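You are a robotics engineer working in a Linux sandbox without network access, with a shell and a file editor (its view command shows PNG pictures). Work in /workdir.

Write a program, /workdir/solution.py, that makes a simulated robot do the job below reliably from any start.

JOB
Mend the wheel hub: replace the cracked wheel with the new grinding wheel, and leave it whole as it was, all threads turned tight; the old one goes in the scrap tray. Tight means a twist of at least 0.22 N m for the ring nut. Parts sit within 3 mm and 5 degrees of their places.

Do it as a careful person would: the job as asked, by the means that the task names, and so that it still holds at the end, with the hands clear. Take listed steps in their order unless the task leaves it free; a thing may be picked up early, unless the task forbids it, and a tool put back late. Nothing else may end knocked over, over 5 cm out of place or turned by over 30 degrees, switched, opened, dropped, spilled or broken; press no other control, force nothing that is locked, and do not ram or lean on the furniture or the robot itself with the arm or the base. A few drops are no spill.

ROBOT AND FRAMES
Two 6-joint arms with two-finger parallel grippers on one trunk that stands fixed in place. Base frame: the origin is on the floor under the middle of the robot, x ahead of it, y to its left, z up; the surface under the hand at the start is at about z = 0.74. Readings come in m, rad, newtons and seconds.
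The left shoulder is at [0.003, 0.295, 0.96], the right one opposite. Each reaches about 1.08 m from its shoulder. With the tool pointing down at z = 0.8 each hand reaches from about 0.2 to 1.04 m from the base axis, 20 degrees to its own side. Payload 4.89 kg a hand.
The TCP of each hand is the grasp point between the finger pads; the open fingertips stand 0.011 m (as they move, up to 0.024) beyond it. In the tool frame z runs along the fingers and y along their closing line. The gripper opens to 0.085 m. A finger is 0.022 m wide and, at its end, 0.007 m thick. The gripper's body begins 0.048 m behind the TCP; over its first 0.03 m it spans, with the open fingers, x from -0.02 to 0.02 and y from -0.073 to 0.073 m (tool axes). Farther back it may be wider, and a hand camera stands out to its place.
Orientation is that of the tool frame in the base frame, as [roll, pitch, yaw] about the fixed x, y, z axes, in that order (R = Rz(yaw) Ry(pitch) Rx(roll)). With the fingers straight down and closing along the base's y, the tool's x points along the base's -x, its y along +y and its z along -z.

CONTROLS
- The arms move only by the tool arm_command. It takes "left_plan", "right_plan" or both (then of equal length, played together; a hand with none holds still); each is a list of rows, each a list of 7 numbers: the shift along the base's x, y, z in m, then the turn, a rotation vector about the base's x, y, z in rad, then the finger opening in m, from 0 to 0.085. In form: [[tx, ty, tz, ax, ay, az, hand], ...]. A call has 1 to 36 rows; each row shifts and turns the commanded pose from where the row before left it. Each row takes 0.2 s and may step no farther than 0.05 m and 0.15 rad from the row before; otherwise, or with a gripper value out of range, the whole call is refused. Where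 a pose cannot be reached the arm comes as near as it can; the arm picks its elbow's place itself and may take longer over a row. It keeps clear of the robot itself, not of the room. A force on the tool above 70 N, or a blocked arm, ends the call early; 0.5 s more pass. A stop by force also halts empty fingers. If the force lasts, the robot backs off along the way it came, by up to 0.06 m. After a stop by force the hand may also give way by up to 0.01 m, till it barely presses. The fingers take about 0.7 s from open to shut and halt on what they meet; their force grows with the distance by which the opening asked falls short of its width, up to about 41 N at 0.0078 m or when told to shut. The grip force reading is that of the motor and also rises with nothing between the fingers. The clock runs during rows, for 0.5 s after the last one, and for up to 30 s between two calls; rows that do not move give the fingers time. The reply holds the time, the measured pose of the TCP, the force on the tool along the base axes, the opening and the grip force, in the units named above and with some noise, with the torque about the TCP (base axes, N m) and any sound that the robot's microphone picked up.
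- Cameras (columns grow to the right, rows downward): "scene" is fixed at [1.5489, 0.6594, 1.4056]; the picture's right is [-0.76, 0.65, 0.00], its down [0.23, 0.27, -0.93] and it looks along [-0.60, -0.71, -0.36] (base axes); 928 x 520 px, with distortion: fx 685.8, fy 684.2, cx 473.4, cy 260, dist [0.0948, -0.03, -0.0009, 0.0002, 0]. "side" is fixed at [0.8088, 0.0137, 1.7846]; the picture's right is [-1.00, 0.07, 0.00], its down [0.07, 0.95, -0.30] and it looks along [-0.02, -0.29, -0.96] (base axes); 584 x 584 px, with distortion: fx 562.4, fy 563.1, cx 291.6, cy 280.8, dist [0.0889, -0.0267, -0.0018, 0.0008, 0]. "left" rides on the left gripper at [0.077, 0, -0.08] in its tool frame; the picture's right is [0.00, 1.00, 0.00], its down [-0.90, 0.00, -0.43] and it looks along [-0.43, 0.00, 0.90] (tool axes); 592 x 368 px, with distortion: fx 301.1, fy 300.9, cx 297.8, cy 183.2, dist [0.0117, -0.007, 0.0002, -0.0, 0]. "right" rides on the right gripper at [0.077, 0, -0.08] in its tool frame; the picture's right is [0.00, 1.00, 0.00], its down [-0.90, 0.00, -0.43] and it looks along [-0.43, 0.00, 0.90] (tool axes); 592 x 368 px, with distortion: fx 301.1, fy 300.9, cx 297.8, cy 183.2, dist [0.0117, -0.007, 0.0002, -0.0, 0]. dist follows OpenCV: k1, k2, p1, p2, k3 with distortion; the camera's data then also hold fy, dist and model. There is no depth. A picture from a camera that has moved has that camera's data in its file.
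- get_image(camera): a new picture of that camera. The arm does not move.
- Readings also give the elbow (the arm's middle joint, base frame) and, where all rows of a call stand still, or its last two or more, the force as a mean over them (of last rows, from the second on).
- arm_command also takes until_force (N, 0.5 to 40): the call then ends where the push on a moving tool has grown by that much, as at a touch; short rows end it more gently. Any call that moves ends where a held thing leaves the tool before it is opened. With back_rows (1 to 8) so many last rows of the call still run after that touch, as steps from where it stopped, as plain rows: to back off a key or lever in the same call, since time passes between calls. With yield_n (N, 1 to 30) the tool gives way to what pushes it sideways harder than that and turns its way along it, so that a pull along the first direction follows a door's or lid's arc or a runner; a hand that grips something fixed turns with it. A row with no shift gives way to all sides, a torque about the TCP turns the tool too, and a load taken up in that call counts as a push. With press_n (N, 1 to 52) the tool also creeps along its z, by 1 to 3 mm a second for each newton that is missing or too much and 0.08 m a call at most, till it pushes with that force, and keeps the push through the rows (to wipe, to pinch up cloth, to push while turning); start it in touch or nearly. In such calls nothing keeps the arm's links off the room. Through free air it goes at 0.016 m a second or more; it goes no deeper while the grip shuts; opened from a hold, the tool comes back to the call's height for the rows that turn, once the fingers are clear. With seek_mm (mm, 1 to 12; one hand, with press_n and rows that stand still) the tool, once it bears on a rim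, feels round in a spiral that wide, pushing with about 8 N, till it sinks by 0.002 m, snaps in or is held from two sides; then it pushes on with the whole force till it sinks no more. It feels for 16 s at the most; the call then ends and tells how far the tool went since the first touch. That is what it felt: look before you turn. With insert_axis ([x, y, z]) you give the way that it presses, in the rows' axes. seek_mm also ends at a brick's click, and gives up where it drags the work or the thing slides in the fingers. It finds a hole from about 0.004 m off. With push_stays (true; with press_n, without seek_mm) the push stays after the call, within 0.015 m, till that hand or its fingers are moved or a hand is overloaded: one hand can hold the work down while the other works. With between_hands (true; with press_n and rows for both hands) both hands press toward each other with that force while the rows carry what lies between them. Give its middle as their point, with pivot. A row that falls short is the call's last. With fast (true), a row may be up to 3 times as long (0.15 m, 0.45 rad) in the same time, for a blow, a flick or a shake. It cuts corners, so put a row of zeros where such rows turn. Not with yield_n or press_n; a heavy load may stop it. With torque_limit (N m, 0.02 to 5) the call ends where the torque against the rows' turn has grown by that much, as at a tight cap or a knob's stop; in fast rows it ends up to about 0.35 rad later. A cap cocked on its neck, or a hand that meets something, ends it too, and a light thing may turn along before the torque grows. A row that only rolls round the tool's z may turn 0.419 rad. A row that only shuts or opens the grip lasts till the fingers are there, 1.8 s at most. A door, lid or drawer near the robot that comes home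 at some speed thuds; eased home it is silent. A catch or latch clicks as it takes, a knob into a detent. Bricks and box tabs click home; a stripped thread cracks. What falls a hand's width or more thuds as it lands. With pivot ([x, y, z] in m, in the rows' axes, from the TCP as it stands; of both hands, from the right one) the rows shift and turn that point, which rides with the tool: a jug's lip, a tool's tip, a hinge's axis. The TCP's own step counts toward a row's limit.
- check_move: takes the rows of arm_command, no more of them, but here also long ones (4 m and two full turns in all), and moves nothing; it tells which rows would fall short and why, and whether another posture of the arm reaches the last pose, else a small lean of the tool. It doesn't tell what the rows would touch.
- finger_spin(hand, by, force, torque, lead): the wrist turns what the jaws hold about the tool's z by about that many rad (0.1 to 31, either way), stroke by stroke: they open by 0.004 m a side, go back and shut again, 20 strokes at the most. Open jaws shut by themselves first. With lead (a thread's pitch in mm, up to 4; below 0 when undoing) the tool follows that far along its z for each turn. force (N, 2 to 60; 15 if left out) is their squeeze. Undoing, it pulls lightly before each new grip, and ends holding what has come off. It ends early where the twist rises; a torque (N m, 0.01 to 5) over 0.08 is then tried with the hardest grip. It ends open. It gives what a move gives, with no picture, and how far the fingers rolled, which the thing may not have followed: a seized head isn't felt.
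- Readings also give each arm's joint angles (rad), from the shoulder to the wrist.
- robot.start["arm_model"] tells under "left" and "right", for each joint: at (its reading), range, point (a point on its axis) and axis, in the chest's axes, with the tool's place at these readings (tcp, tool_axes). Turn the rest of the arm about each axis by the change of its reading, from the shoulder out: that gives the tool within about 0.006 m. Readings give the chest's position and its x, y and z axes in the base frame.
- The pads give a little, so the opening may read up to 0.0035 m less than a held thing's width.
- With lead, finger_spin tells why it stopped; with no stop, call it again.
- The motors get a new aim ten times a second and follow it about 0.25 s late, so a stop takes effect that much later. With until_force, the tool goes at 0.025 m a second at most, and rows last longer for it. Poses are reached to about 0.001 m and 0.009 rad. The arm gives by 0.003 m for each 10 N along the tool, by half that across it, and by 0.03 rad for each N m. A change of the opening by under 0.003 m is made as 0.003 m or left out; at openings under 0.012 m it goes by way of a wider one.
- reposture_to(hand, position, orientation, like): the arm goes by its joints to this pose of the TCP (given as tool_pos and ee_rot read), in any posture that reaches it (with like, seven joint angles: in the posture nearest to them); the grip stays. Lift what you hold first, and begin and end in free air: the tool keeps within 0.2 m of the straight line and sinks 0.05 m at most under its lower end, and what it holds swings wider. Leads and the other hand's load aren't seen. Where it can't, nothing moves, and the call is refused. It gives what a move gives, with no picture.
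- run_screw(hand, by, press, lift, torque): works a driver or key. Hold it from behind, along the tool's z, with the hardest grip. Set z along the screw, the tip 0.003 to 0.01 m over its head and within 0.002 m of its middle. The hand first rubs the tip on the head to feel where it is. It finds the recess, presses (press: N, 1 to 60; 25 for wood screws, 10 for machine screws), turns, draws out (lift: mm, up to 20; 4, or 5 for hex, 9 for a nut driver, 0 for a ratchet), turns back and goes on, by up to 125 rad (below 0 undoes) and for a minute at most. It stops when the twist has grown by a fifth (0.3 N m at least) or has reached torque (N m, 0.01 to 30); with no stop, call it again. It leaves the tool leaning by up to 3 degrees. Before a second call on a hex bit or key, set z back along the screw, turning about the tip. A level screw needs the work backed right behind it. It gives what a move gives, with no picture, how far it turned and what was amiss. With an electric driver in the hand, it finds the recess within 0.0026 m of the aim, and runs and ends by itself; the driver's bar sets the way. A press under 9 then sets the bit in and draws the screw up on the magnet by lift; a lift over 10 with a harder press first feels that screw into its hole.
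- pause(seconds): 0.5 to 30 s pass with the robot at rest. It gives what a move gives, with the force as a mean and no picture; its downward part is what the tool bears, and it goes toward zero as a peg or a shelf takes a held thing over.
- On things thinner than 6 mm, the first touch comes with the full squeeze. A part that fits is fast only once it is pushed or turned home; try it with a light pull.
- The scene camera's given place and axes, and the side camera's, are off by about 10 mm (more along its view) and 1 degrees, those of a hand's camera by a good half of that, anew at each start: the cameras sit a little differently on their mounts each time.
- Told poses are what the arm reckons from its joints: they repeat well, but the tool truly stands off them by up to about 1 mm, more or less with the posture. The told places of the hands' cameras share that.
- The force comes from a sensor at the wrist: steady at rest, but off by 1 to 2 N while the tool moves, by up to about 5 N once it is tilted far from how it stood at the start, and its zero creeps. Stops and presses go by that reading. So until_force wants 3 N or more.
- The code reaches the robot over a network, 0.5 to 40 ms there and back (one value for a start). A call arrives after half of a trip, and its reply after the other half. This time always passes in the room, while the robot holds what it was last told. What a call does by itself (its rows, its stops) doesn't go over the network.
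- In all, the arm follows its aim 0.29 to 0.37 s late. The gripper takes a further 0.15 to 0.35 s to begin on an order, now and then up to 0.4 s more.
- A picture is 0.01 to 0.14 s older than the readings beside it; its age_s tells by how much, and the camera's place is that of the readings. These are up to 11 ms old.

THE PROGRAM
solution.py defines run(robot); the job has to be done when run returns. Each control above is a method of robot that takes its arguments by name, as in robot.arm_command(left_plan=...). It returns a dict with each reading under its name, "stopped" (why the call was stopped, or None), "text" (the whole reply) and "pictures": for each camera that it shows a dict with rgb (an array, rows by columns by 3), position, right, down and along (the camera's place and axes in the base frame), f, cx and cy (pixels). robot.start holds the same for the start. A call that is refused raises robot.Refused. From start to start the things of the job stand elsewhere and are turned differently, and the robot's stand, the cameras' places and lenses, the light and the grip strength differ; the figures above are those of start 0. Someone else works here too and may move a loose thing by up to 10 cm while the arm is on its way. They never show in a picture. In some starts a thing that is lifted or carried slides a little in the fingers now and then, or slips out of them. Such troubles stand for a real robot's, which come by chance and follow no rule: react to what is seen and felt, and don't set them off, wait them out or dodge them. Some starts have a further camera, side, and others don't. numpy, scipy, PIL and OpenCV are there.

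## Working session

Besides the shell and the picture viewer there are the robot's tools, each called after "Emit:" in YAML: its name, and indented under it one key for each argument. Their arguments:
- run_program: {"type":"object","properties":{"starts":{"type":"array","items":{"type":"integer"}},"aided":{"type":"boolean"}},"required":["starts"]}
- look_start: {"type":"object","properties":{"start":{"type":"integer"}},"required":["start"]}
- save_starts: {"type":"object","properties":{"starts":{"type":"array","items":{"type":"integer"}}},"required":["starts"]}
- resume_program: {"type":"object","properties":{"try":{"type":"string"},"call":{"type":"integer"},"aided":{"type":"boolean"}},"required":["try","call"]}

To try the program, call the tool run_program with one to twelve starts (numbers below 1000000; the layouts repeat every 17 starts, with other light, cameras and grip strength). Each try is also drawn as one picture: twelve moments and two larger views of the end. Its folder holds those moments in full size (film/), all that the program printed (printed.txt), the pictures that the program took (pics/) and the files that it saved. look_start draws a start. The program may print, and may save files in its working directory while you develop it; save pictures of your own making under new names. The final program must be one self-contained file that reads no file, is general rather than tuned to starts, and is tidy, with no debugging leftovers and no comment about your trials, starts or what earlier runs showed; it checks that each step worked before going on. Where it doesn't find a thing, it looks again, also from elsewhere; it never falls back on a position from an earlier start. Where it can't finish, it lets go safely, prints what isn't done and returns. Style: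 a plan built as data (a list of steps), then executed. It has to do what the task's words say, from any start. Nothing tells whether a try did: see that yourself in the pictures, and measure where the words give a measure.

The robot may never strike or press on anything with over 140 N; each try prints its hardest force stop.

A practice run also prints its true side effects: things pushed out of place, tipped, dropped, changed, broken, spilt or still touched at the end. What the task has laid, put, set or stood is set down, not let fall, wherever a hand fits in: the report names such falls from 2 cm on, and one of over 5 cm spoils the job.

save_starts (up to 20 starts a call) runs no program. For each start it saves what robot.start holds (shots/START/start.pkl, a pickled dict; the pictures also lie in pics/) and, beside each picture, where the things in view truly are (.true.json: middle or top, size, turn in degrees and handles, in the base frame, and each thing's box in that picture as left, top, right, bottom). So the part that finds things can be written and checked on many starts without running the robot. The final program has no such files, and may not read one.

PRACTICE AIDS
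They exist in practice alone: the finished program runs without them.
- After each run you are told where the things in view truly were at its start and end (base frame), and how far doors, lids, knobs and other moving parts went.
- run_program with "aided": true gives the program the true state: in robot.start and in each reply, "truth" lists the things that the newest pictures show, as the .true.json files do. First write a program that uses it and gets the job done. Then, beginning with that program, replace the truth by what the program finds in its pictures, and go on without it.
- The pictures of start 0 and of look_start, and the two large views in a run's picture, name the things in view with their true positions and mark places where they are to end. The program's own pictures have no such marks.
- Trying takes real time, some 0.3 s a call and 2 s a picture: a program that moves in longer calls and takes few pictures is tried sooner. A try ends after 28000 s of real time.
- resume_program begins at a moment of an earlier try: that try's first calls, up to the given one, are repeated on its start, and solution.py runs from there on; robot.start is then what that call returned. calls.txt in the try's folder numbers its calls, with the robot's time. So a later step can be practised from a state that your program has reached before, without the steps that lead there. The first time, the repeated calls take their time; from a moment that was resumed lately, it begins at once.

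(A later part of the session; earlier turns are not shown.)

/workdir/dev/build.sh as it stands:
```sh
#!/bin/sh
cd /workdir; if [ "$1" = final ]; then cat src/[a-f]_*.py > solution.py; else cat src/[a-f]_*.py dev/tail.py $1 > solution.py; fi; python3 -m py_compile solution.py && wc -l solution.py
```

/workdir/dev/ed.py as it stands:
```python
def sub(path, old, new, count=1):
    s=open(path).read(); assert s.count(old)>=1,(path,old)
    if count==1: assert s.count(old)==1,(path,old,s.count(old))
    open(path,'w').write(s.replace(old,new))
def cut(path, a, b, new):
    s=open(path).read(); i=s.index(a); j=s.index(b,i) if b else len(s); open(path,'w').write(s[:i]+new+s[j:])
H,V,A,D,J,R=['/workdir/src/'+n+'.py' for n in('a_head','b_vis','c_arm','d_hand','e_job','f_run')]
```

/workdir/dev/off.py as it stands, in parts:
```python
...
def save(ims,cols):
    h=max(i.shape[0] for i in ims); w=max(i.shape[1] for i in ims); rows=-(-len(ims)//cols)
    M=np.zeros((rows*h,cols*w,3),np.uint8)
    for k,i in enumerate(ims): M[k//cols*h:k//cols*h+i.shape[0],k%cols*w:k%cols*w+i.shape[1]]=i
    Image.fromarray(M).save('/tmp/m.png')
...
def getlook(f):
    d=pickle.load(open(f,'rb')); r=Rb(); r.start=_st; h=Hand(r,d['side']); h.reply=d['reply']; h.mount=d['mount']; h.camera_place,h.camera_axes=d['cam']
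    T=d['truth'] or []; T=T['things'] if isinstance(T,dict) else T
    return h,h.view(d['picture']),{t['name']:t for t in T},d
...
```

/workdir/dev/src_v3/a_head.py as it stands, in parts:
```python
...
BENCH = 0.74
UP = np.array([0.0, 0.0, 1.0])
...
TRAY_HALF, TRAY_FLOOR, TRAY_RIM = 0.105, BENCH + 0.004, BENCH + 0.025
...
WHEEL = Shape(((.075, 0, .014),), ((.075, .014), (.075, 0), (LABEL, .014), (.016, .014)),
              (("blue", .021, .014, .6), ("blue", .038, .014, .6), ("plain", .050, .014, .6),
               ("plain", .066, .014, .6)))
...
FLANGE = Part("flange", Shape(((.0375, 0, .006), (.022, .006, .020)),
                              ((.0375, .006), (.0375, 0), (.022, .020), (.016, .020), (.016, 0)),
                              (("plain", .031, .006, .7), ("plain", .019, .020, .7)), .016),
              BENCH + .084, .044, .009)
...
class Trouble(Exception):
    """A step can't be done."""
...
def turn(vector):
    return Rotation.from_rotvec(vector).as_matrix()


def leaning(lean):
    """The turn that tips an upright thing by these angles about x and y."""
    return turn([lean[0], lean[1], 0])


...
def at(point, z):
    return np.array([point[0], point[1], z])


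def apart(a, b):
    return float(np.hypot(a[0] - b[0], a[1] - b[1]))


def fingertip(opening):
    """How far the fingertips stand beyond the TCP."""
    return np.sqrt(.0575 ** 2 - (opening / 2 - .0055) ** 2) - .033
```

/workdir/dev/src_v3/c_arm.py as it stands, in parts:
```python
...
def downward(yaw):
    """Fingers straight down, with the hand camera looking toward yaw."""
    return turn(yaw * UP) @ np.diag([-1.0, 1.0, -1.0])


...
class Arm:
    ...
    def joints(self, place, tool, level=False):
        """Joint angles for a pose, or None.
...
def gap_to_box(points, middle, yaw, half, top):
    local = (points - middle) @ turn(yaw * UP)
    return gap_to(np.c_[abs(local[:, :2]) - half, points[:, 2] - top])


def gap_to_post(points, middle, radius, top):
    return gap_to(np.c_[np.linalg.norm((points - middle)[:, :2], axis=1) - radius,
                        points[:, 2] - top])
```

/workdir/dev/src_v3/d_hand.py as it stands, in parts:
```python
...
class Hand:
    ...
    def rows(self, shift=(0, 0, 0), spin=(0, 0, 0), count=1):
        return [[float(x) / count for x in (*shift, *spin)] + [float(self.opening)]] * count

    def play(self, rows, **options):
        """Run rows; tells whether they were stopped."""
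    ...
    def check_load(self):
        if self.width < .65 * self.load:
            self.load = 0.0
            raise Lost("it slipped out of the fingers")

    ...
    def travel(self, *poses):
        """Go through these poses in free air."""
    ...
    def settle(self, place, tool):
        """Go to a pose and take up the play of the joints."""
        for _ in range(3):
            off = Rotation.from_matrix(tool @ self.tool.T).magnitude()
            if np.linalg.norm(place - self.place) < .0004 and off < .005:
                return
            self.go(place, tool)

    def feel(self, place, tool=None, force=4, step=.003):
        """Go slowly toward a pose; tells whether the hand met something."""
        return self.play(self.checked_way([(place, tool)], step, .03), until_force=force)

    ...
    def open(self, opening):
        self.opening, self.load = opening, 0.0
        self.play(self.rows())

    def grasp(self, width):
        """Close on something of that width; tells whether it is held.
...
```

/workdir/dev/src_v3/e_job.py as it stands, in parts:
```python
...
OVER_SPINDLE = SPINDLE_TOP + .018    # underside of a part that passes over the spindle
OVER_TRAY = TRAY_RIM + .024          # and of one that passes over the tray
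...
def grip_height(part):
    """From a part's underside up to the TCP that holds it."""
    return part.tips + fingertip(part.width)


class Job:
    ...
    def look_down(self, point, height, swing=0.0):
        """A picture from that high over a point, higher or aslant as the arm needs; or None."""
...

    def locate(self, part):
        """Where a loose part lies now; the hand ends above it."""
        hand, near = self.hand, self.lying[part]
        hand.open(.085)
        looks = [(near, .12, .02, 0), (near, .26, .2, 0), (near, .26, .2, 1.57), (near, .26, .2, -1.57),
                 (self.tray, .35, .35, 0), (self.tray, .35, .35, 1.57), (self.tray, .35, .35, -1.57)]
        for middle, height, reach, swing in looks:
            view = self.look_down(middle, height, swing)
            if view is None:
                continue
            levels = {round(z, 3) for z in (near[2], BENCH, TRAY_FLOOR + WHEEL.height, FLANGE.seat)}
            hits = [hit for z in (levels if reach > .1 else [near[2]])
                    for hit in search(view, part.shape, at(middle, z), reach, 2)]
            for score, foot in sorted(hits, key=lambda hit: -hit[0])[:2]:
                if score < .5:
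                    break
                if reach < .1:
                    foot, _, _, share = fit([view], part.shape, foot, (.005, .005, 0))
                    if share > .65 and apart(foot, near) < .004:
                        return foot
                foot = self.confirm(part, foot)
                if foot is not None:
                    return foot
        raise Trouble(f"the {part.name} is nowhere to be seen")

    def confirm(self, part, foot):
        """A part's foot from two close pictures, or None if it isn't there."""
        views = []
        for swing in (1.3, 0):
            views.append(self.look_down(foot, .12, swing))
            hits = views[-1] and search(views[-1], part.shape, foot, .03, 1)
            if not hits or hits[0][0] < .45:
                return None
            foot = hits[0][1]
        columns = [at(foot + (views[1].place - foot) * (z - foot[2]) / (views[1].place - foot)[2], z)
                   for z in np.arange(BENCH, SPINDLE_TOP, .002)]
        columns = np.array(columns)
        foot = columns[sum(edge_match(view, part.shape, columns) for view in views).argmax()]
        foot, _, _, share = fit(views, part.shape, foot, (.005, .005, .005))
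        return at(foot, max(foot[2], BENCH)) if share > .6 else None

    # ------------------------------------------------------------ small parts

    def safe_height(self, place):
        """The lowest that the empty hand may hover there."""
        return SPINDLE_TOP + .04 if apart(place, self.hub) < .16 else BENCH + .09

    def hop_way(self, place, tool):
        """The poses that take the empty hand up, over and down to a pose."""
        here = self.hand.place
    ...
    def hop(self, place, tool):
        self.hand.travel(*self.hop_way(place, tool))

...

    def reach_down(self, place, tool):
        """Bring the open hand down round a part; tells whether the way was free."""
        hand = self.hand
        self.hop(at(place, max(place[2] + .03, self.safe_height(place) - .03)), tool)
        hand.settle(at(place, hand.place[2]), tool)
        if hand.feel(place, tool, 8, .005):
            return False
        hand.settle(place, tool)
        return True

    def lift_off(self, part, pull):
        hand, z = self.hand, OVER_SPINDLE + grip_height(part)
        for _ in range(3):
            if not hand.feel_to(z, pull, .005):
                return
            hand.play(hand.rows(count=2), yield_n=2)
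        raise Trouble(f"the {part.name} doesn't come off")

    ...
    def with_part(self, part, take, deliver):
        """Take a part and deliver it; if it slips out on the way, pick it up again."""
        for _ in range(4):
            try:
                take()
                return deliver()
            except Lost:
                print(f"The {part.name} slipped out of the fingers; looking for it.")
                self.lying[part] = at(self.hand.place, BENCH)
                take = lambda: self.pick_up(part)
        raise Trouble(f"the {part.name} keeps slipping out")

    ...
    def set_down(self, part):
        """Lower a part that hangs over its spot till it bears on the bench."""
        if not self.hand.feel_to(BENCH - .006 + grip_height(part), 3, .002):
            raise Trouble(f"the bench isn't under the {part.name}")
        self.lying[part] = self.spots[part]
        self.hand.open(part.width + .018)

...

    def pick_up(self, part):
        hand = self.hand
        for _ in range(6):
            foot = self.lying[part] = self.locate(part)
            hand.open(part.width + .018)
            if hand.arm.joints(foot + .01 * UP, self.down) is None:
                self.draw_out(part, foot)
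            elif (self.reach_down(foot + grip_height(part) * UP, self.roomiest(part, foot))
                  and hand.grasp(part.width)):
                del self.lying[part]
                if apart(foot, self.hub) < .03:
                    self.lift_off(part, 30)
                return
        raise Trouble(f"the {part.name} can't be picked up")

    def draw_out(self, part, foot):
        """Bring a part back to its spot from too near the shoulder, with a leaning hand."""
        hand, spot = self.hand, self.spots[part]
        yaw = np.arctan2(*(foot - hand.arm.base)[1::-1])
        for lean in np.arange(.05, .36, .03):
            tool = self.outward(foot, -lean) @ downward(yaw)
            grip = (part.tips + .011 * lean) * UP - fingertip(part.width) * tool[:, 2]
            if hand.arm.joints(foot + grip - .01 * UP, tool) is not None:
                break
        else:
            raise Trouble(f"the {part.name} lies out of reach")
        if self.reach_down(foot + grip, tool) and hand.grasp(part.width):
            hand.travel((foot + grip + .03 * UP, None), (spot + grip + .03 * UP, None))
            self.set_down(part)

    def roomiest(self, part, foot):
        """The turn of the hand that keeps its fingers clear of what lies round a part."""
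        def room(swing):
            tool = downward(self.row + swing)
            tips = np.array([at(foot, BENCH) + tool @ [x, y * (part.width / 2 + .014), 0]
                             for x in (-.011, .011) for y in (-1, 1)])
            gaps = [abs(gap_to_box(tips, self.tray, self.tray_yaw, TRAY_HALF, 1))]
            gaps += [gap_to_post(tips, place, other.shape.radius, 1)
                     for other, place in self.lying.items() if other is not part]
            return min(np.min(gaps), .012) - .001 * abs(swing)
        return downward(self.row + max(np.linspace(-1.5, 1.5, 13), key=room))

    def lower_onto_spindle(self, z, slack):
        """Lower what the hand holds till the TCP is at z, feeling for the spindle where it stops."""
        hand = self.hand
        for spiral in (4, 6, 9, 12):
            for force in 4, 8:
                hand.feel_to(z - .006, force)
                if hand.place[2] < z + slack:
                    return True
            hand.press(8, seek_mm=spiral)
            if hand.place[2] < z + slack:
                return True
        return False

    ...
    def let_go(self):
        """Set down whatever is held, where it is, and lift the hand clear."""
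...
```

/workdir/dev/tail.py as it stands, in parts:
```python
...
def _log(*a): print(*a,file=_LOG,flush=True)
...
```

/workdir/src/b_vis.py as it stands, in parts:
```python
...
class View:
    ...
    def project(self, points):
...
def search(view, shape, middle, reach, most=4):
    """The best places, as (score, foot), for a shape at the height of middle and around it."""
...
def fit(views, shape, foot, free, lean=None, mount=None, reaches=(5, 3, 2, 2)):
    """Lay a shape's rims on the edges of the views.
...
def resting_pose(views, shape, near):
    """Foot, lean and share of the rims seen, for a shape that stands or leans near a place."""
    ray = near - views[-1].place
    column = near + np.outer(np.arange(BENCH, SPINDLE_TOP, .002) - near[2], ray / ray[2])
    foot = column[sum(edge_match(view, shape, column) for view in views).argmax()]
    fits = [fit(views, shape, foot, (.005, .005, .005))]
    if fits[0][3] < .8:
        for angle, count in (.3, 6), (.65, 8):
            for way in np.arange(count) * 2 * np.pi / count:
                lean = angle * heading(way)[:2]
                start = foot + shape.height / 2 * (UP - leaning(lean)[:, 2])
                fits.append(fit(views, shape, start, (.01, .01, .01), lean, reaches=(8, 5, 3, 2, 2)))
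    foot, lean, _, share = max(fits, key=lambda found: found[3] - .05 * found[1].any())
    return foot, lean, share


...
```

```bash
cd /workdir && python3 - <<'E'
import sys; sys.path.insert(0,'dev')
from ed import *
sub(V,'''    """Foot, lean and share of the rims seen, for a shape that stands or leans near a place."""''','''    """Foot and lean of a shape that stands or leans near a place, or None if it isn't there."""''')
sub(V,'''    foot, lean, _, share = max(fits, key=lambda found: found[3] - .05 * found[1].any())
    return foot, lean, share
''','''    merits = [share - .1 * lean.any() for _, lean, _, share in fits]
    return fits[np.argmax(merits)][:2] if max(merits) > .6 else None
''')
cut(J,'''    def locate(self, part):''','''    # ------------------------------------------------------------ small parts''','''    def locate(self, part):
        """Foot and lean of a loose part."""
        near = self.lying[part]
        self.hand.open(.085)
        looks = [(near, .12, .02, 0)] + [(middle, *look, swing)
                                         for middle, *look in ((near, .26, .2), (self.tray, .35, .35))
                                         for swing in (0, 1.57, -1.57)]
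        for middle, height, reach, swing in looks:
            view = self.look_down(middle, height, swing)
            if view is None:
                continue
            levels = {round(z, 3) for z in (near[2], BENCH, TRAY_FLOOR + WHEEL.height, FLANGE.seat)}
            hits = [hit for z in (levels if reach > .1 else [near[2]])
                    for hit in search(view, part.shape, at(middle, z), reach, 2)]
            tried = []
            for score, foot in sorted(hits, key=lambda hit: -hit[0]):
                if score < .3 or len(tried) == 2 or any(apart(foot, other) < .025 for other in tried):
                    continue
                if reach < .1:
                    foot, lean, _, share = fit([view], part.shape, foot, (.005, .005, 0))
                    if share > .7 and apart(foot, near) < .004:
                        return foot, lean
                if any(apart(foot, place) < .015 for other, place in self.lying.items()
                       if other is not part):
                    continue
                tried.append(foot)
                pose = self.confirm(part, foot)
                if pose:
                    return pose
        raise Trouble(f"the {part.name} is nowhere to be seen")

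    def confirm(self, part, foot):
        """A part's foot and lean from two close pictures, or None if it isn't there."""
        views = []
        for swing in (1.3, 0):
            views.append(self.look_down(foot, .12, swing))
            hits = views[-1] and search(views[-1], part.shape, foot, .03, 1)
            if not hits or hits[0][0] < .25:
                return None
            foot = hits[0][1]
        return resting_pose(views, part.shape, foot)

''')
cut(J,'''    def reach_down(self, place, tool):''','''    def lift_off(''','''    def reach_down(self, place, tool):
        """Bring the open hand down round a part; tells whether the way was free."""
        hand = self.hand
        above = place + tool[:, 2] / tool[2, 2] * max(.03, self.safe_height(place) - .03 - place[2])
        self.hop(above, tool)
        hand.settle(above, tool)
        if hand.feel(place, tool, 8, .005):
            return False
        hand.settle(place, tool)
        return True

''')
sub(J,'''                self.lying[part] = at(self.hand.place, BENCH)
''','''                over_hub = apart(self.hand.place, self.hub) < .02
                self.lying[part] = at(self.hand.place, part.seat if over_hub else BENCH)
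''')
cut(J,'''    def pick_up(self, part):''','''    def lower_onto_spindle(''','''    def pick_up(self, part):
        """Take a loose part; one that can't be taken from straight above goes to its spot first."""
        hand = self.hand
        for _ in range(8):
            foot, lean = self.locate(part)
            foot = self.lying[part] = at(foot, max(foot[2], BENCH))
            hand.open(part.width + .018)
            place, tool = self.grip_pose(part, foot, lean)
            if not (self.reach_down(place, tool) and hand.grasp(part.width)):
                continue
            if tool[2, 2] < -.999:
                del self.lying[part]
                return self.lift_off(part, 30) if apart(foot, self.hub) < .03 else None
            level = leaning(lean).T
            grip = level @ (place - foot)
            z = max(OVER_TRAY + grip[2], place[2] + .025)
            hand.feel(place + (z - place[2]) * tool[:, 2] / tool[2, 2], None, 15, .005)
            hand.travel((at(self.spots[part] + grip, z), level @ tool),
                        (self.spots[part] + grip + .02 * UP, None))
            self.set_down(part)
        raise Trouble(f"the {part.name} can't be picked up")

    def grip_pose(self, part, foot, lean):
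        """The pose in reach that takes a part with the most room for the fingers."""
        def pose(swing, skew):
            tilt = leaning(lean)
            tool = tilt @ downward(self.row + swing) @ turn([0, skew, 0])
            tips = foot + (part.tips + .011 * abs(skew)) * tilt[:, 2]
            return tips - fingertip(part.width) * tool[:, 2], tool

        def worth(grip):
            place, tool = pose(*grip)
            tips = place + np.array([[x, y * (part.width / 2 + .014), fingertip(part.width)]
                                     for x in (-.011, .011) for y in (-1, 1)]) @ tool.T
            gaps = [np.maximum(abs(gap_to_box(tips, self.tray, self.tray_yaw, TRAY_HALF, 1)),
                               tips[:, 2] - TRAY_RIM)]
            gaps += [gap_to_post(tips, spot, other.shape.radius, spot[2] + other.shape.height)
                     for other, spot in self.lying.items() if other is not part]
            camera_low = max(-tool[2, 0], 0) * np.linalg.norm(lean)
            return (min(np.min(gaps), .012) - .05 * (abs(tool[2, 1]) + camera_low)
                    - .001 * abs(grip[0]) - .2 * abs(grip[1]))

        grips = [(swing, skew) for swing in np.arange(-2.75, 2.8, .25)
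                 for skew in np.linspace(-.36, .36, 9)]
        for grip in sorted(grips, key=worth, reverse=True):
            place, tool = pose(*grip)
            if self.hand.arm.joints(place - .01 * UP, tool) is not None:
                return place, tool
        raise Trouble(f"the {part.name} lies out of reach")

''')
E
cat > dev/x_rim.py <<'E'

# ---- fault injection: drop each small part near a rim of the tray
import random
_rng=random.Random(); _done=set(); _carry=Job.carry
def carry(self,part,place,z):
    key=(part.name,apart(place,self.hub)<.01)
    if key not in _done and _WHEN(key):
        _done.add(key); hand=self.hand
        a,b=at(hand.place,0),at(place,0)
        line=np.linspace(a,b,200); g=gap_to_box(line+BENCH*UP,self.tray,self.tray_yaw,TRAY_HALF,5)
        ok=np.flatnonzero(abs(g)<part.shape.radius)
        if _rng.random()<.15: ok=np.arange(10,150)
        stop=line[_rng.choice(list(ok))]
        lift=grip_height(part)
        pts=a+np.linspace(0,1,int(apart(a,stop)/.024)+2)[:,None]*(stop-a)
        ow=FLANGE.seat+.024
        hs=np.interp([apart(p,self.hub) for p in pts],[.06,.09,.125,.17],[OVER_SPINDLE,ow,ow,OVER_TRAY])
        way=[at(p,h+lift) for p,h in zip(pts,hs)]
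        hand.travel((way[0],None),*[(p,self.down) for p in way])
        hand.open(part.width+.006); hand.play(hand.rows(count=3))
        _log('INJECT',part.name,hand.place)
        hand.opening=0; hand.play(hand.rows(.02*UP,count=2)); hand.load=part.width; hand.check_load()
    return _carry(self,part,place,z)
Job.carry=carry
_pose=resting_pose
def resting_pose(*a):
    r=_pose(*a); _log('  POSE',r and (r[0]+leaning(r[1])[:,2]*a[1].height/2,np.degrees(r[1]).round())); return r
def _soft(name,step):
    def g(job,*a):
        try: step(job,*a)
        except Trouble as e:
            print('FAILED',name,e); job.let_go()
    return g
_WHEN=lambda key: True
PLAN=PLAN[:3]+[(n,_soft(n,s),*a) for n,s,*a in PLAN[3:7]]
E
dev/build.sh dev/x_rim.py
```

```text
1796 solution.py
```

Emit:
run_program:
  starts: [0,3,5,7,8,9,10,11]
  aided: true

```text
start 0: the program ran to its end; ended at 607 s after 470 calls; force stops 0; side effects: none; picture: runs/032_start0/film.png
truly, at the start (base frame, m): grinding wheel middle [1.09, -0.28, 0.807], turned -180.0 degrees; outer flange middle [0.85, -0.29, 0.834], turned -180.0 degrees; thrust washer middle [0.85, -0.29, 0.847], turned -180.0 degrees; ring nut middle [0.85, -0.29, 0.857], turned 180.0 degrees; nose cap middle [0.85, -0.29, 0.873], turned -180.0 degrees; cracked wheel middle [0.85, -0.29, 0.817], turned 180.0 degrees; hub tray top [0.6, -0.29, 0.744], turned -180.0 degrees; scrap tray middle [0.6, -0.29, 0.752], turned -180.0 degrees
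truly, at the end (base frame, m): grinding wheel middle [1.09, -0.28, 0.807], turned -180.0 degrees; outer flange middle [0.351, -0.234, 0.75], turned 178.0 degrees; thrust washer middle [0.521, -0.355, 0.758], turned 179.0 degrees; ring nut middle [0.428, -0.283, 0.747], turned 62.0 degrees; nose cap middle [0.431, -0.193, 0.748], turned 0.0 degrees; cracked wheel middle [0.85, -0.29, 0.817], turned -180.0 degrees; hub tray top [0.6, -0.291, 0.744], turned -180.0 degrees; scrap tray middle [0.6, -0.291, 0.752], turned -180.0 degrees
The cap slipped out of the fingers; looking for it.
The nut slipped out of the fingers; looking for it.
The washer slipped out of the fingers; looking for it.
FAILED take the washer off the washer can't be picked up
The flange slipped out of the fingers; looking for it.
The new wheel is on, the hub is whole and tight, and the old wheel is in the tray.

start 3: the program ran to its end; ended at 524 s after 397 calls; force stops 0; side effects: hub tray was pushed out of place; picture: runs/032_start3/film.png
truly, at the start (base frame, m): grinding wheel middle [0.969, 0.431, 0.807], turned -135.0 degrees; outer flange middle [0.806, 0.255, 0.834], turned -135.0 degrees; thrust washer middle [0.806, 0.255, 0.847], turned -135.0 degrees; ring nut middle [0.806, 0.255, 0.857], turned -135.0 degrees; nose cap middle [0.806, 0.255, 0.873], turned -135.0 degrees; cracked wheel middle [0.806, 0.255, 0.817], turned -135.0 degrees; hub tray top [0.629, 0.078, 0.744], turned -135.0 degrees; scrap tray middle [0.629, 0.078, 0.752], turned -135.0 degrees
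truly, at the end (base frame, m): grinding wheel middle [0.969, 0.431, 0.807], turned -135.0 degrees; outer flange middle [0.413, -0.059, 0.766], turned -129.0 degrees; thrust washer middle [0.518, -0.159, 0.743], turned -175.0 degrees; ring nut middle [0.454, -0.099, 0.747], turned 94.0 degrees; nose cap middle [0.372, -0.019, 0.748], turned 41.0 degrees; cracked wheel middle [0.806, 0.255, 0.817], turned -138.0 degrees; hub tray top [0.544, -0.008, 0.744], turned -131.0 degrees; scrap tray middle [0.544, -0.008, 0.752], turned -131.0 degrees
The cap slipped out of the fingers; looking for it.
The nut slipped out of the fingers; looking for it.
The washer slipped out of the fingers; looking for it.
The flange slipped out of the fingers; looking for it.
The flange slipped out of the fingers; looking for it.
The new wheel is on, the hub is whole and tight, and the old wheel is in the tray.

start 5: the program ran to its end; ended at 444 s after 348 calls; force stops 0; side effects: none; picture: runs/032_start5/film.png
truly, at the start (base frame, m): grinding wheel middle [1.04, -0.23, 0.807], turned -180.0 degrees; outer flange middle [0.8, -0.24, 0.834], turned -180.0 degrees; thrust washer middle [0.8, -0.24, 0.847], turned -180.0 degrees; ring nut middle [0.8, -0.24, 0.857], turned -180.0 degrees; nose cap middle [0.8, -0.24, 0.873], turned -180.0 degrees; cracked wheel middle [0.8, -0.24, 0.817], turned -180.0 degrees; hub tray top [0.55, -0.24, 0.744], turned -180.0 degrees; leaflet middle [0.758, -0.491, 0.873], turned 175.0 degrees; scrap tray middle [0.55, -0.24, 0.752], turned -180.0 degrees
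truly, at the end (base frame, m): grinding wheel middle [1.04, -0.23, 0.807], turned -180.0 degrees; outer flange middle [0.298, -0.18, 0.75], turned -180.0 degrees; thrust washer middle [0.486, -0.308, 0.747], turned 144.0 degrees; ring nut middle [0.375, -0.237, 0.747], turned 75.0 degrees; nose cap middle [0.378, -0.141, 0.748], turned -9.0 degrees; cracked wheel middle [0.8, -0.24, 0.817], turned -180.0 degrees; hub tray top [0.551, -0.24, 0.744], turned -180.0 degrees; scrap tray middle [0.551, -0.24, 0.752], turned -180.0 degrees
The cap slipped out of the fingers; looking for it.
The nut slipped out of the fingers; looking for it.
The washer slipped out of the fingers; looking for it.
FAILED take the washer off the washer can't be picked up
The flange slipped out of the fingers; looking for it.
The new wheel is on, the hub is whole and tight, and the old wheel is in the tray.

start 7: the program ran to its end; ended at 581 s after 434 calls; force stops 0; side effects: none; picture: runs/032_start7/film.png
truly, at the start (base frame, m): grinding wheel middle [1.09, -0.28, 0.807], turned -180.0 degrees; outer flange middle [0.85, -0.29, 0.834], turned -180.0 degrees; thrust washer middle [0.85, -0.29, 0.847], turned -180.0 degrees; ring nut middle [0.85, -0.29, 0.857], turned -180.0 degrees; nose cap middle [0.85, -0.29, 0.873], turned -180.0 degrees; cracked wheel middle [0.85, -0.29, 0.817], turned -180.0 degrees; hub tray top [0.6, -0.29, 0.744], turned -180.0 degrees; leaflet middle [0.825, -0.533, 0.873], turned -176.0 degrees; scrap tray middle [0.6, -0.29, 0.752], turned -180.0 degrees
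truly, at the end (base frame, m): 
The cap slipped out of the fingers; looking for it.
The nut slipped out of the fingers; looking for it.
The washer slipped out of the fingers; looking for it.
The flange slipped out of the fingers; looking for it.
FAILED take the flange off the flange can't be picked up
The new wheel is on, the hub is whole and tight, and the old wheel is in the tray.

start 8: the program ran to its end; ended at 717 s after 483 calls; force stops 0; side effects: hub tray was pushed out of place; picture: runs/032_start8/film.png
truly, at the start (base frame, m): grinding wheel middle [1.09, -0.28, 0.807], turned -180.0 degrees; outer flange middle [0.85, -0.29, 0.834], turned -180.0 degrees; thrust washer middle [0.85, -0.29, 0.847], turned -180.0 degrees; ring nut middle [0.85, -0.29, 0.857], turned -180.0 degrees; nose cap middle [0.85, -0.29, 0.873], turned -180.0 degrees; cracked wheel middle [0.85, -0.29, 0.817], turned -180.0 degrees; hub tray top [0.6, -0.29, 0.744], turned -180.0 degrees; scrap tray middle [0.6, -0.29, 0.752], turned -180.0 degrees; leaflet middle [0.749, -0.518, 0.873], turned -178.0 degrees
truly, at the end (base frame, m): grinding wheel middle [1.09, -0.28, 0.807], turned -180.0 degrees; outer flange middle [0.793, -0.185, 0.75], turned 74.0 degrees; thrust washer middle [0.435, -0.368, 0.743], turned 134.0 degrees; ring nut middle [0.435, -0.281, 0.747], turned 142.0 degrees; nose cap middle [0.432, -0.193, 0.748], turned 1.0 degrees; cracked wheel middle [0.85, -0.29, 0.817], turned 180.0 degrees; hub tray top [0.647, -0.358, 0.744], turned 135.0 degrees; leaflet middle [0.741, -0.603, 0.873], turned -180.0 degrees; scrap tray middle [0.647, -0.358, 0.752], turned 135.0 degrees
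The cap slipped out of the fingers; looking for it.
The nut slipped out of the fingers; looking for it.
The washer slipped out of the fingers; looking for it.
The washer slipped out of the fingers; looking for it.
The flange slipped out of the fingers; looking for it.
FAILED take the flange off the flange is nowhere to be seen
The new wheel is on, the hub is whole and tight, and the old wheel is in the tray.

start 9: the program ran to its end; ended at 586 s after 380 calls; force stops 0; side effects: none; picture: runs/032_start9/film.png
truly, at the start (base frame, m): grinding wheel middle [1.04, -0.23, 0.807], turned -180.0 degrees; outer flange middle [0.8, -0.24, 0.834], turned -180.0 degrees; thrust washer middle [0.8, -0.24, 0.847], turned -180.0 degrees; ring nut middle [0.8, -0.24, 0.857], turned -180.0 degrees; nose cap middle [0.8, -0.24, 0.873], turned -180.0 degrees; cracked wheel middle [0.8, -0.24, 0.817], turned -180.0 degrees; hub tray top [0.55, -0.24, 0.744], turned -180.0 degrees; scrap tray middle [0.55, -0.24, 0.752], turned -180.0 degrees
truly, at the end (base frame, m): grinding wheel middle [1.04, -0.23, 0.807], turned -180.0 degrees; outer flange middle [0.568, -0.224, 0.754], turned 0.0 degrees; thrust washer middle [0.386, -0.344, 0.743], turned 178.0 degrees; ring nut middle [0.385, -0.244, 0.747], turned 75.0 degrees; nose cap middle [0.384, -0.143, 0.748], turned 1.0 degrees; cracked wheel middle [0.8, -0.24, 0.817], turned -180.0 degrees; hub tray top [0.559, -0.239, 0.744], turned -179.0 degrees; leaflet middle [0.837, -0.553, 0.873], turned -180.0 degrees; scrap tray middle [0.559, -0.239, 0.752], turned -179.0 degrees
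The cap slipped out of the fingers; looking for it.
The nut slipped out of the fingers; looking for it.
The washer slipped out of the fingers; looking for it.
The flange slipped out of the fingers; looking for it.
FAILED take the flange off the flange is nowhere to be seen
The new wheel is on, the hub is whole and tight, and the old wheel is in the tray.

start 10: the program ran to its end; ended at 816 s after 560 calls; force stops 0; side effects: hub tray was pushed out of place; picture: runs/032_start10/film.png
truly, at the start (base frame, m): grinding wheel middle [1.09, -0.18, 0.807], turned -180.0 degrees; outer flange middle [0.85, -0.19, 0.834], turned -180.0 degrees; thrust washer middle [0.85, -0.19, 0.847], turned -180.0 degrees; ring nut middle [0.85, -0.19, 0.857], turned 180.0 degrees; nose cap middle [0.85, -0.19, 0.873], turned -180.0 degrees; cracked wheel middle [0.85, -0.19, 0.817], turned 180.0 degrees; hub tray top [0.6, -0.19, 0.744], turned -180.0 degrees; scrap tray middle [0.6, -0.19, 0.752], turned -180.0 degrees
truly, at the end (base frame, m): grinding wheel middle [1.09, -0.18, 0.807], turned -180.0 degrees; outer flange middle [0.698, -0.072, 0.75], turned -9.0 degrees; thrust washer middle [0.726, -0.221, 0.743], turned 179.0 degrees; ring nut middle [0.656, -0.38, 0.761], turned -102.0 degrees; nose cap middle [0.428, -0.095, 0.759], turned 91.0 degrees; cracked wheel middle [0.85, -0.19, 0.817], turned 164.0 degrees; hub tray top [0.522, -0.18, 0.744], turned -179.0 degrees; leaflet middle [0.831, -0.489, 0.873], turned -176.0 degrees; scrap tray middle [0.522, -0.18, 0.752], turned -179.0 degrees
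The cap slipped out of the fingers; looking for it.
The nut slipped out of the fingers; looking for it.
FAILED unscrew the nut the nut is nowhere to be seen
The washer slipped out of the fingers; looking for it.
FAILED take the washer off the washer can't be picked up
The flange slipped out of the fingers; looking for it.
FAILED take the flange off the hand was stopped on its way
The new wheel is on, the hub is whole and tight, and the old wheel is in the tray.

start 11: the program ran to its end; ended at 368 s after 269 calls; force stops 0; side effects: none; picture: runs/032_start11/film.png
truly, at the start (base frame, m): grinding wheel middle [1.09, -0.28, 0.807], turned -180.0 degrees; outer flange middle [0.85, -0.29, 0.834], turned -180.0 degrees; thrust washer middle [0.85, -0.29, 0.847], turned -180.0 degrees; ring nut middle [0.85, -0.29, 0.857], turned 180.0 degrees; nose cap middle [0.85, -0.29, 0.873], turned -180.0 degrees; cracked wheel middle [0.85, -0.29, 0.817], turned 180.0 degrees; hub tray top [0.6, -0.29, 0.744], turned -180.0 degrees; scrap tray middle [0.6, -0.29, 0.752], turned -180.0 degrees
truly, at the end (base frame, m): grinding wheel middle [1.09, -0.28, 0.807], turned -180.0 degrees; outer flange middle [0.35, -0.239, 0.75], turned 179.0 degrees; thrust washer middle [0.431, -0.384, 0.743], turned -174.0 degrees; ring nut middle [0.43, -0.283, 0.747], turned 81.0 degrees; nose cap middle [0.432, -0.196, 0.748], turned 12.0 degrees; cracked wheel middle [0.85, -0.29, 0.817], turned -180.0 degrees; hub tray top [0.6, -0.29, 0.744], turned 180.0 degrees; scrap tray middle [0.6, -0.29, 0.752], turned 180.0 degrees
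The cap slipped out of the fingers; looking for it.
The nut slipped out of the fingers; looking for it.
The washer slipped out of the fingers; looking for it.
The flange slipped out of the fingers; looking for it.
The new wheel is on, the hub is whole and tight, and the old wheel is in the tray.
```

```bash
cd /workdir && cat > dev/sum2.py <<'E'
import sys,re,glob
key={'cap':'nose cap','nut':'ring nut','washer':'thrust wa','flange':'outer fla'}
for d in sorted(sum([glob.glob(f'/workdir/runs/{a}*') for a in sys.argv[1:]],[])):
    L=open(d+'/log.txt').read().split('\n'); print('##',d[14:]); step=''; last=None; inj=False; n=0; tray=None
    for l in L:
        if l.startswith('=='): step=l[3:]; inj=False; last=None
        if l.startswith('INJECT'): inj=True; print(l); n=0; continue
        if l.startswith('LOOK'): look=l.split()[1]
        if l.startswith('   T'):
            s=re.search(r'scrap tra (\[.*?\])',l)
            if s and s[1]!=tray and (tray is None or max(abs(a-b) for a,b in zip(eval(s[1]),eval(tray)))>.003): print('     tray',s[1]); tray=s[1]
        if not inj: continue
        part=[k for k in key if k in step][0]; out=None
        if l.startswith('   T'):
            s=re.search(key[part]+r' (\[.*?\] t\w+)',l)
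            if s and s[1]!=last: last=s[1]; out=f'true {last} (look {look})'
        if 'POSE' in l: out=l.strip().replace('array','')
        m=re.match(r'([\d.]+) (\S+)\s+p=(\[.*?\]) F=(\[.*?\]) Tz=(\S+) w=(\S+) (STOP)?',l)
        if m and (m[7] and 'set_down' not in m[2] or 'grasp' in m[2]): out=f'{m[2]} {m[3]} {m[4]} w={m[6]} {m[7] or ""}'
        if out:
            n+=1
            if n<=int(__import__("os").environ.get("N",7)): print('    ',out)
E
python3 dev/sum2.py 032 | cut -c1-130 | awk '/INJECT/{skip=0} {print}' | head -230
```

```text
## 032_start0
     tray [0.6, -0.29, 0.752]
INJECT cap [ 0.6916 -0.2535  0.8244]
     true [0.629, -0.25, 0.752] t180 (look 7)
     POSE (([ 0.6282, -0.2507,  0.7556]), ([0., 0.]))
     open<grasp<pick_up [ 0.6286 -0.2509  0.7735] [0.0, -0.3, 0.0] w=0.0318 
INJECT nut [ 0.4771 -0.2826  0.8123]
     true [0.404, -0.272, 0.747] t180 (look 11)
     POSE (([ 0.4041, -0.2718,  0.7457]), ([0., 0.]))
     open<grasp<pick_up [ 0.4039 -0.2715  0.7652] [-0.4, -0.1, 0.1] w=0.0422 
INJECT washer [ 0.5171 -0.3538  0.81  ]
     true [0.521, -0.354, 0.758] t25 (look 15)
     POSE (([ 0.5204, -0.3544,  0.7589]), ([ 0., 24.]))
     feel<reach_down<pick_up [ 0.5306 -0.354   0.7832] [-0.7, -0.2, 3.7] w=0.0703 STOP
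     true [0.52, -0.354, 0.758] t25 (look 18)
     POSE (([ 0.5198, -0.3541,  0.7586]), ([ 0., 24.]))
     feel<reach_down<pick_up [ 0.5311 -0.3544  0.784 ] [-0.9, 0.7, 1.6] w=0.0703 STOP
     POSE (([ 0.5198, -0.3543,  0.7592]), ([ 0., 25.]))
INJECT flange [ 0.4866 -0.2486  0.8201]
     true [0.474, -0.248, 0.766] t27 (look 39)
     POSE None
     POSE None
     POSE None
     POSE (([ 0.4745, -0.2488,  0.7667]), ([  0., -26.]))
     open<grasp<pick_up [ 0.465  -0.2491  0.7854] [-0.6, 0.0, 0.0] w=0.044 
     true [0.35, -0.234, 0.75] t0 (look 50)
## 032_start10
     tray [0.6, -0.19, 0.752]
INJECT cap [ 0.5054 -0.1101  0.8144]
     true [0.524, -0.11, 0.76] t90 (look 7)
     POSE None
     POSE (([ 0.5094, -0.1092,  0.7754]), ([0., 0.]))
     open<grasp<pick_up [ 0.5096 -0.1091  0.7933] [0.5, -0.2, 0.3] w=0.0244 
     true [0.515, -0.105, 0.759] t90 (look 13)
     POSE (([ 0.511 , -0.1034,  0.764 ]), ([-18., -10.]))
     open<grasp<pick_up [ 0.5078 -0.0981  0.7808] [0.2, 0.9, 0.0] w=0.0244 
     tray [0.604, -0.192, 0.752]
INJECT nut [ 0.7222 -0.1942  0.8688]
     tray [0.522, -0.18, 0.752]
     true [0.7, -0.182, 0.761] t90 (look 22)
     POSE None
     POSE None
     POSE None
     POSE None
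     POSE None
     POSE None
INJECT washer [ 0.7257 -0.2202  0.8658]
     true [0.726, -0.22, 0.743] t0 (look 53)
     feel<reach_down<pick_up [ 0.7265 -0.2199  0.8001] [0.5, 0.0, 0.0] w=0.0703 STOP
     feel<reach_down<pick_up [ 0.7257 -0.2204  0.7993] [0.1, -0.3, -0.3] w=0.0703 STOP
     feel<reach_down<pick_up [ 0.726 -0.22   0.8  ] [0.1, 0.1, -0.1] w=0.0703 STOP
     feel<reach_down<pick_up [ 0.7268 -0.2197  0.8001] [-0.8, -0.2, 0.5] w=0.0703 STOP
     feel<reach_down<pick_up [ 0.7265 -0.22    0.8004] [0.4, -0.2, -0.2] w=0.0703 STOP
     feel<reach_down<pick_up [ 0.7271 -0.22    0.8009] [0.5, -0.4, 0.4] w=0.0703 STOP
INJECT flange [ 0.7142 -0.1775  0.8639]
     true [0.698, -0.072, 0.75] t180 (look 61)
     POSE None
     POSE None
     POSE None
     POSE None
     POSE None
     travel<hop<look_down [ 0.6806 -0.4405  0.8773] [0.2, 0.3, -0.8] w=0.0848 STOP
## 032_start11
     tray [0.6, -0.29, 0.752]
INJECT cap [ 0.7006 -0.2561  0.836 ]
     true [0.619, -0.262, 0.752] t180 (look 7)
     POSE (([ 0.6184, -0.2624,  0.7554]), ([0., 0.]))
     open<grasp<pick_up [ 0.6183 -0.262   0.7734] [0.5, -0.2, 0.0] w=0.0312 
INJECT nut [ 0.4853 -0.2829  0.8132]
     true [0.454, -0.283, 0.747] t180 (look 11)
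     POSE (([ 0.4546, -0.2831,  0.7467]), ([0., 0.]))
     open<grasp<pick_up [ 0.4549 -0.2836  0.7647] [0.4, 0.4, 0.2] w=0.0416 
INJECT washer [ 0.7317 -0.3163  0.8701]
     true [0.735, -0.305, 0.743] t0 (look 14)
     POSE (([ 0.7351, -0.3047,  0.7439]), ([0., 0.]))
     open<grasp<pick_up [ 0.7351 -0.3052  0.7621] [0.6, 0.3, 0.5] w=0.0515 
INJECT flange [ 0.7296 -0.2777  0.8792]
     true [0.745, -0.277, 0.75] t0 (look 17)
     POSE (([ 0.7449, -0.2767,  0.7505]), ([0., 0.]))
     open<grasp<pick_up [ 0.7447 -0.2766  0.7712] [1.0, -0.4, 0.1] w=0.0439 
## 032_start3
     tray [0.629, 0.078, 0.752]
INJECT cap [0.4968 0.0603 0.8145]
     true [0.458, 0.022, 0.748] t180 (look 7)
     POSE None
     POSE (([0.4583, 0.0215, 0.7517]), ([0., 0.]))
     open<grasp<pick_up [0.458  0.0213 0.769 ] [-0.2, -0.4, -0.3] w=0.0319 
INJECT nut [0.5473 0.0029 0.8135]
     true [0.529, -0.015, 0.747] t180 (look 13)
     POSE (([ 0.5289, -0.015 ,  0.7473]), ([0., 0.]))
     open<grasp<pick_up [ 0.5284 -0.0147  0.7653] [0.2, 0.3, 0.6] w=0.0403 
INJECT washer [0.6366 0.0023 0.8107]
     true [0.636, 0.002, 0.747] t0 (look 16)
     open<grasp<pick_up [0.6372 0.0027 0.7648] [-3.7, -1.7, 6.3] w=0.0505 
INJECT flange [0.6934 0.1646 0.8535]
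     tray [0.634, 0.078, 0.752]
     true [0.706, 0.186, 0.765] t25 (look 17)
     POSE (([0.7063, 0.1866, 0.7652]), ([-18.,  18.]))
     feel<reach_down<pick_up [0.715  0.1949 0.7937] [-1.9, 0.7, -0.9] w=0.0619 STOP
     POSE (([0.7069, 0.1878, 0.7645]), ([-20.,  19.]))
     feel<reach_down<pick_up [0.7228 0.2048 0.8092] [-1.8, 0.9, -0.1] w=0.0619 STOP
     POSE (([0.7065, 0.1864, 0.7654]), ([-18.,  18.]))
     feel<reach_down<pick_up [0.7168 0.1968 0.796 ] [-2.9, 1.2, -0.6] w=0.0619 STOP
     tray [0.543, -0.009, 0.752]
## 032_start5
     tray [0.55, -0.24, 0.752]
INJECT cap [ 0.6576 -0.2064  0.8454]
     true [0.676, -0.208, 0.748] t180 (look 7)
     POSE (([ 0.6761, -0.2081,  0.7519]), ([0., 0.]))
     open<grasp<pick_up [ 0.6761 -0.2087  0.7704] [0.0, 0.2, -0.1] w=0.0313 
INJECT nut [ 0.442  -0.2365  0.8138]
     true [0.392, -0.236, 0.747] t180 (look 10)
     POSE (([ 0.3915, -0.2359,  0.7471]), ([0., 0.]))
     open<grasp<pick_up [ 0.3906 -0.2362  0.7648] [0.5, 0.7, -0.1] w=0.0409 
INJECT washer [ 0.464  -0.3239  0.811 ]
     true [0.486, -0.308, 0.747] t0 (look 14)
     POSE (([ 0.4856, -0.3079,  0.748 ]), ([0., 0.]))
     feel<reach_down<pick_up [ 0.4854 -0.3083  0.7804] [-0.6, 2.3, 2.0] w=0.0701 STOP
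     feel<reach_down<pick_up [ 0.486  -0.3074  0.7809] [0.0, 1.5, 0.6] w=0.0701 STOP
     feel<reach_down<pick_up [ 0.4857 -0.3075  0.7805] [-0.3, 2.0, 2.2] w=0.0704 STOP
     feel<reach_down<pick_up [ 0.4862 -0.3075  0.7806] [-0.2, 2.2, 1.8] w=0.0704 STOP
     feel<reach_down<pick_up [ 0.4859 -0.308   0.7807] [-0.1, 1.9, 1.6] w=0.0704 STOP
INJECT flange [ 0.6356 -0.2201  0.8271]
     true [0.614, -0.22, 0.754] t0 (look 24)
     POSE (([ 0.6146, -0.2201,  0.7553]), ([0., 0.]))
     open<grasp<pick_up [ 0.6142 -0.2206  0.7767] [-0.6, 1.4, -0.6] w=0.044 
## 032_start7
     tray [0.6, -0.29, 0.752]
INJECT cap [ 0.7005 -0.2549  0.836 ]
     true [0.661, -0.25, 0.752] t180 (look 7)
     POSE (([ 0.6608, -0.2503,  0.7546]), ([0., 0.]))
     open<grasp<pick_up [ 0.6607 -0.2502  0.7725] [-0.5, 0.1, -0.1] w=0.0316 
INJECT nut [ 0.4836 -0.2807  0.814 ]
     true [0.439, -0.28, 0.747] t180 (look 11)
     POSE (([ 0.4393, -0.2803,  0.7462]), ([0., 0.]))
     open<grasp<pick_up [ 0.4394 -0.2801  0.7649] [-0.5, 0.3, -0.4] w=0.0408 
INJECT washer [ 0.4788 -0.3873  0.8104]
     POSE (([ 0.4994, -0.3922,  0.7624]), ([ 37., -34.]))
     open<grasp<pick_up [ 0.4899 -0.4031  0.7742] [-1.0, -0.7, 2.2] w=0.0505 
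     open<grasp<pick_up [ 0.4359 -0.399   0.7618] [-0.3, 0.7, 0.4] w=0.0516 
INJECT flange [ 0.7236 -0.2725  0.8756]
     POSE (([ 0.7419, -0.2694,  0.7622]), ([ 0., 19.]))
     feel<reach_down<pick_up [ 0.7562 -0.2698  0.805 ] [-1.6, 0.3, 0.0] w=0.0621 STOP
     POSE (([ 0.7418, -0.2692,  0.7621]), ([ 0., 19.]))
     feel<reach_down<pick_up [ 0.7557 -0.2701  0.8043] [0.0, 1.2, -0.4] w=0.0621 STOP
     POSE (([ 0.7419, -0.2692,  0.7624]), ([ 0., 19.]))
     feel<reach_down<pick_up [ 0.7576 -0.2696  0.8064] [0.0, 0.9, -0.2] w=0.0621 STOP
     POSE (([ 0.7417, -0.2692,  0.7627]), ([ 0., 19.]))
## 032_start8
     tray [0.6, -0.29, 0.752]
INJECT cap [ 0.4855 -0.2047  0.8143]
     true [0.434, -0.205, 0.748] t180 (look 7)
     POSE None
     POSE (([ 0.4343, -0.2046,  0.752 ]), ([0., 0.]))
     open<grasp<pick_up [ 0.4354 -0.2047  0.7697] [0.3, -0.1, -0.1] w=0.032 
INJECT nut [ 0.7039 -0.2864  0.8453]
     true [0.704, -0.286, 0.772] t0 (look 13)
     POSE (([ 0.7047, -0.2862,  0.7718]), ([0., 0.]))
     open<grasp<pick_up [ 0.7051 -0.2855  0.7893] [-0.2, 0.0, -0.4] w=0.0417 
INJECT washer [ 0.4746 -0.3617  0.8107]
     true [0.523, -0.359, 0.757] t24 (look 16)
     POSE (([ 0.5229, -0.3589,  0.7583]), ([ 0., 22.]))
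     feel<reach_down<pick_up [ 0.5315 -0.3596  0.7819] [-0.4, 0.6, -0.1] w=0.0698 STOP
     true [0.524, -0.357, 0.747] t0 (look 20)
     POSE (([ 0.5237, -0.3572,  0.7479]), ([0., 0.]))
     open<grasp<pick_up [ 0.5236 -0.358   0.7671] [-0.5, 0.5, 1.1] w=0.0538 
     tray [0.658, -0.357, 0.759]
     true [0.572, -0.345, 0.75] t3 (look 23)
     tray [0.655, -0.359, 0.752]
     tray [0.652, -0.359, 0.752]
     tray [0.649, -0.359, 0.752]
INJECT flange [ 0.7282 -0.276   0.8779]
     true [0.793, -0.185, 0.75] t180 (look 34)
     POSE None
     POSE None
     POSE None
     POSE None
     POSE None
     POSE None
## 032_start9
     tray [0.55, -0.24, 0.752]
INJECT cap [ 0.6463 -0.205   0.83  ]
     true [0.625, -0.205, 0.752] t180 (look 7)
     POSE (([ 0.6246, -0.2052,  0.7557]), ([0., 0.]))
     open<grasp<pick_up [ 0.6253 -0.2052  0.7727] [0.3, -0.2, 0.5] w=0.0321 
INJECT nut [ 0.6646 -0.241   0.8598]
     true [0.682, -0.244, 0.747] t180 (look 10)
     POSE (([ 0.6819, -0.2438,  0.7473]), ([0., 0.]))
     open<grasp<pick_up [ 0.6818 -0.2434  0.7652] [0.3, 0.1, 0.5] w=0.0407 
INJECT washer [ 0.4272 -0.3334  0.8099]
     true [0.426, -0.334, 0.756] t31 (look 13)
     POSE (([ 0.4262, -0.3337,  0.7575]), ([ -1., -29.]))
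     open<grasp<pick_up [ 0.4198 -0.3329  0.7762] [0.9, -0.1, 1.6] w=0.044 STOP
     tray [0.553, -0.239, 0.752]
     true [0.423, -0.338, 0.743] t0 (look 16)
     POSE (([ 0.4228, -0.3382,  0.7447]), ([0., 0.]))
     open<grasp<pick_up [ 0.4221 -0.3375  0.7626] [0.6, 0.0, 0.3] w=0.0519 
INJECT flange [ 0.6496 -0.2243  0.8456]
     tray [0.559, -0.239, 0.752]
     true [0.568, -0.224, 0.754] t180 (look 19)
     POSE None
     POSE None
     POSE None
     POSE None
     POSE None
     POSE None
```

```bash
cd /workdir/dev && rm -f /tmp/m.png && cat > t17.py <<'E'
from off import *
ims=[]
for run,n,name in [('032_start0',9,'nose cap'),('032_start3',11,'nose cap'),('032_start8',12,'nose cap'),('032_start10',9,'nose cap'),('032_start0',13,'ring nut'),('032_start10',24,'ring nut'),('032_start9',21,'outer flange'),('032_start8',36,'outer flange'),('032_start5',16,'thrust washer'),('032_start0',17,'thrust washer'),('032_start8',22,'thrust washer'),('032_start3',19,'outer flange')]:
    h,v,T,d=getlook(f'/workdir/runs/{run}/look{n:02d}.pkl')
    if name not in T: print(run,n,'no'); continue
    c=v.project(np.array(T[name]['centre'])); im=np.pad(d['picture']['rgb'][...,:3],((100,100),(100,100),(0,0)))
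    x,y=np.clip(c.astype(int),0,[591,367])+100; r=75
    ims.append(cv2.resize(np.clip(im[y-r:y+r,x-r:x+r]*1.3,0,255).astype(np.uint8),(320,320),interpolation=cv2.INTER_CUBIC))
save(ims,4)
E
python3 t17.py
```

```text
(no output)
```

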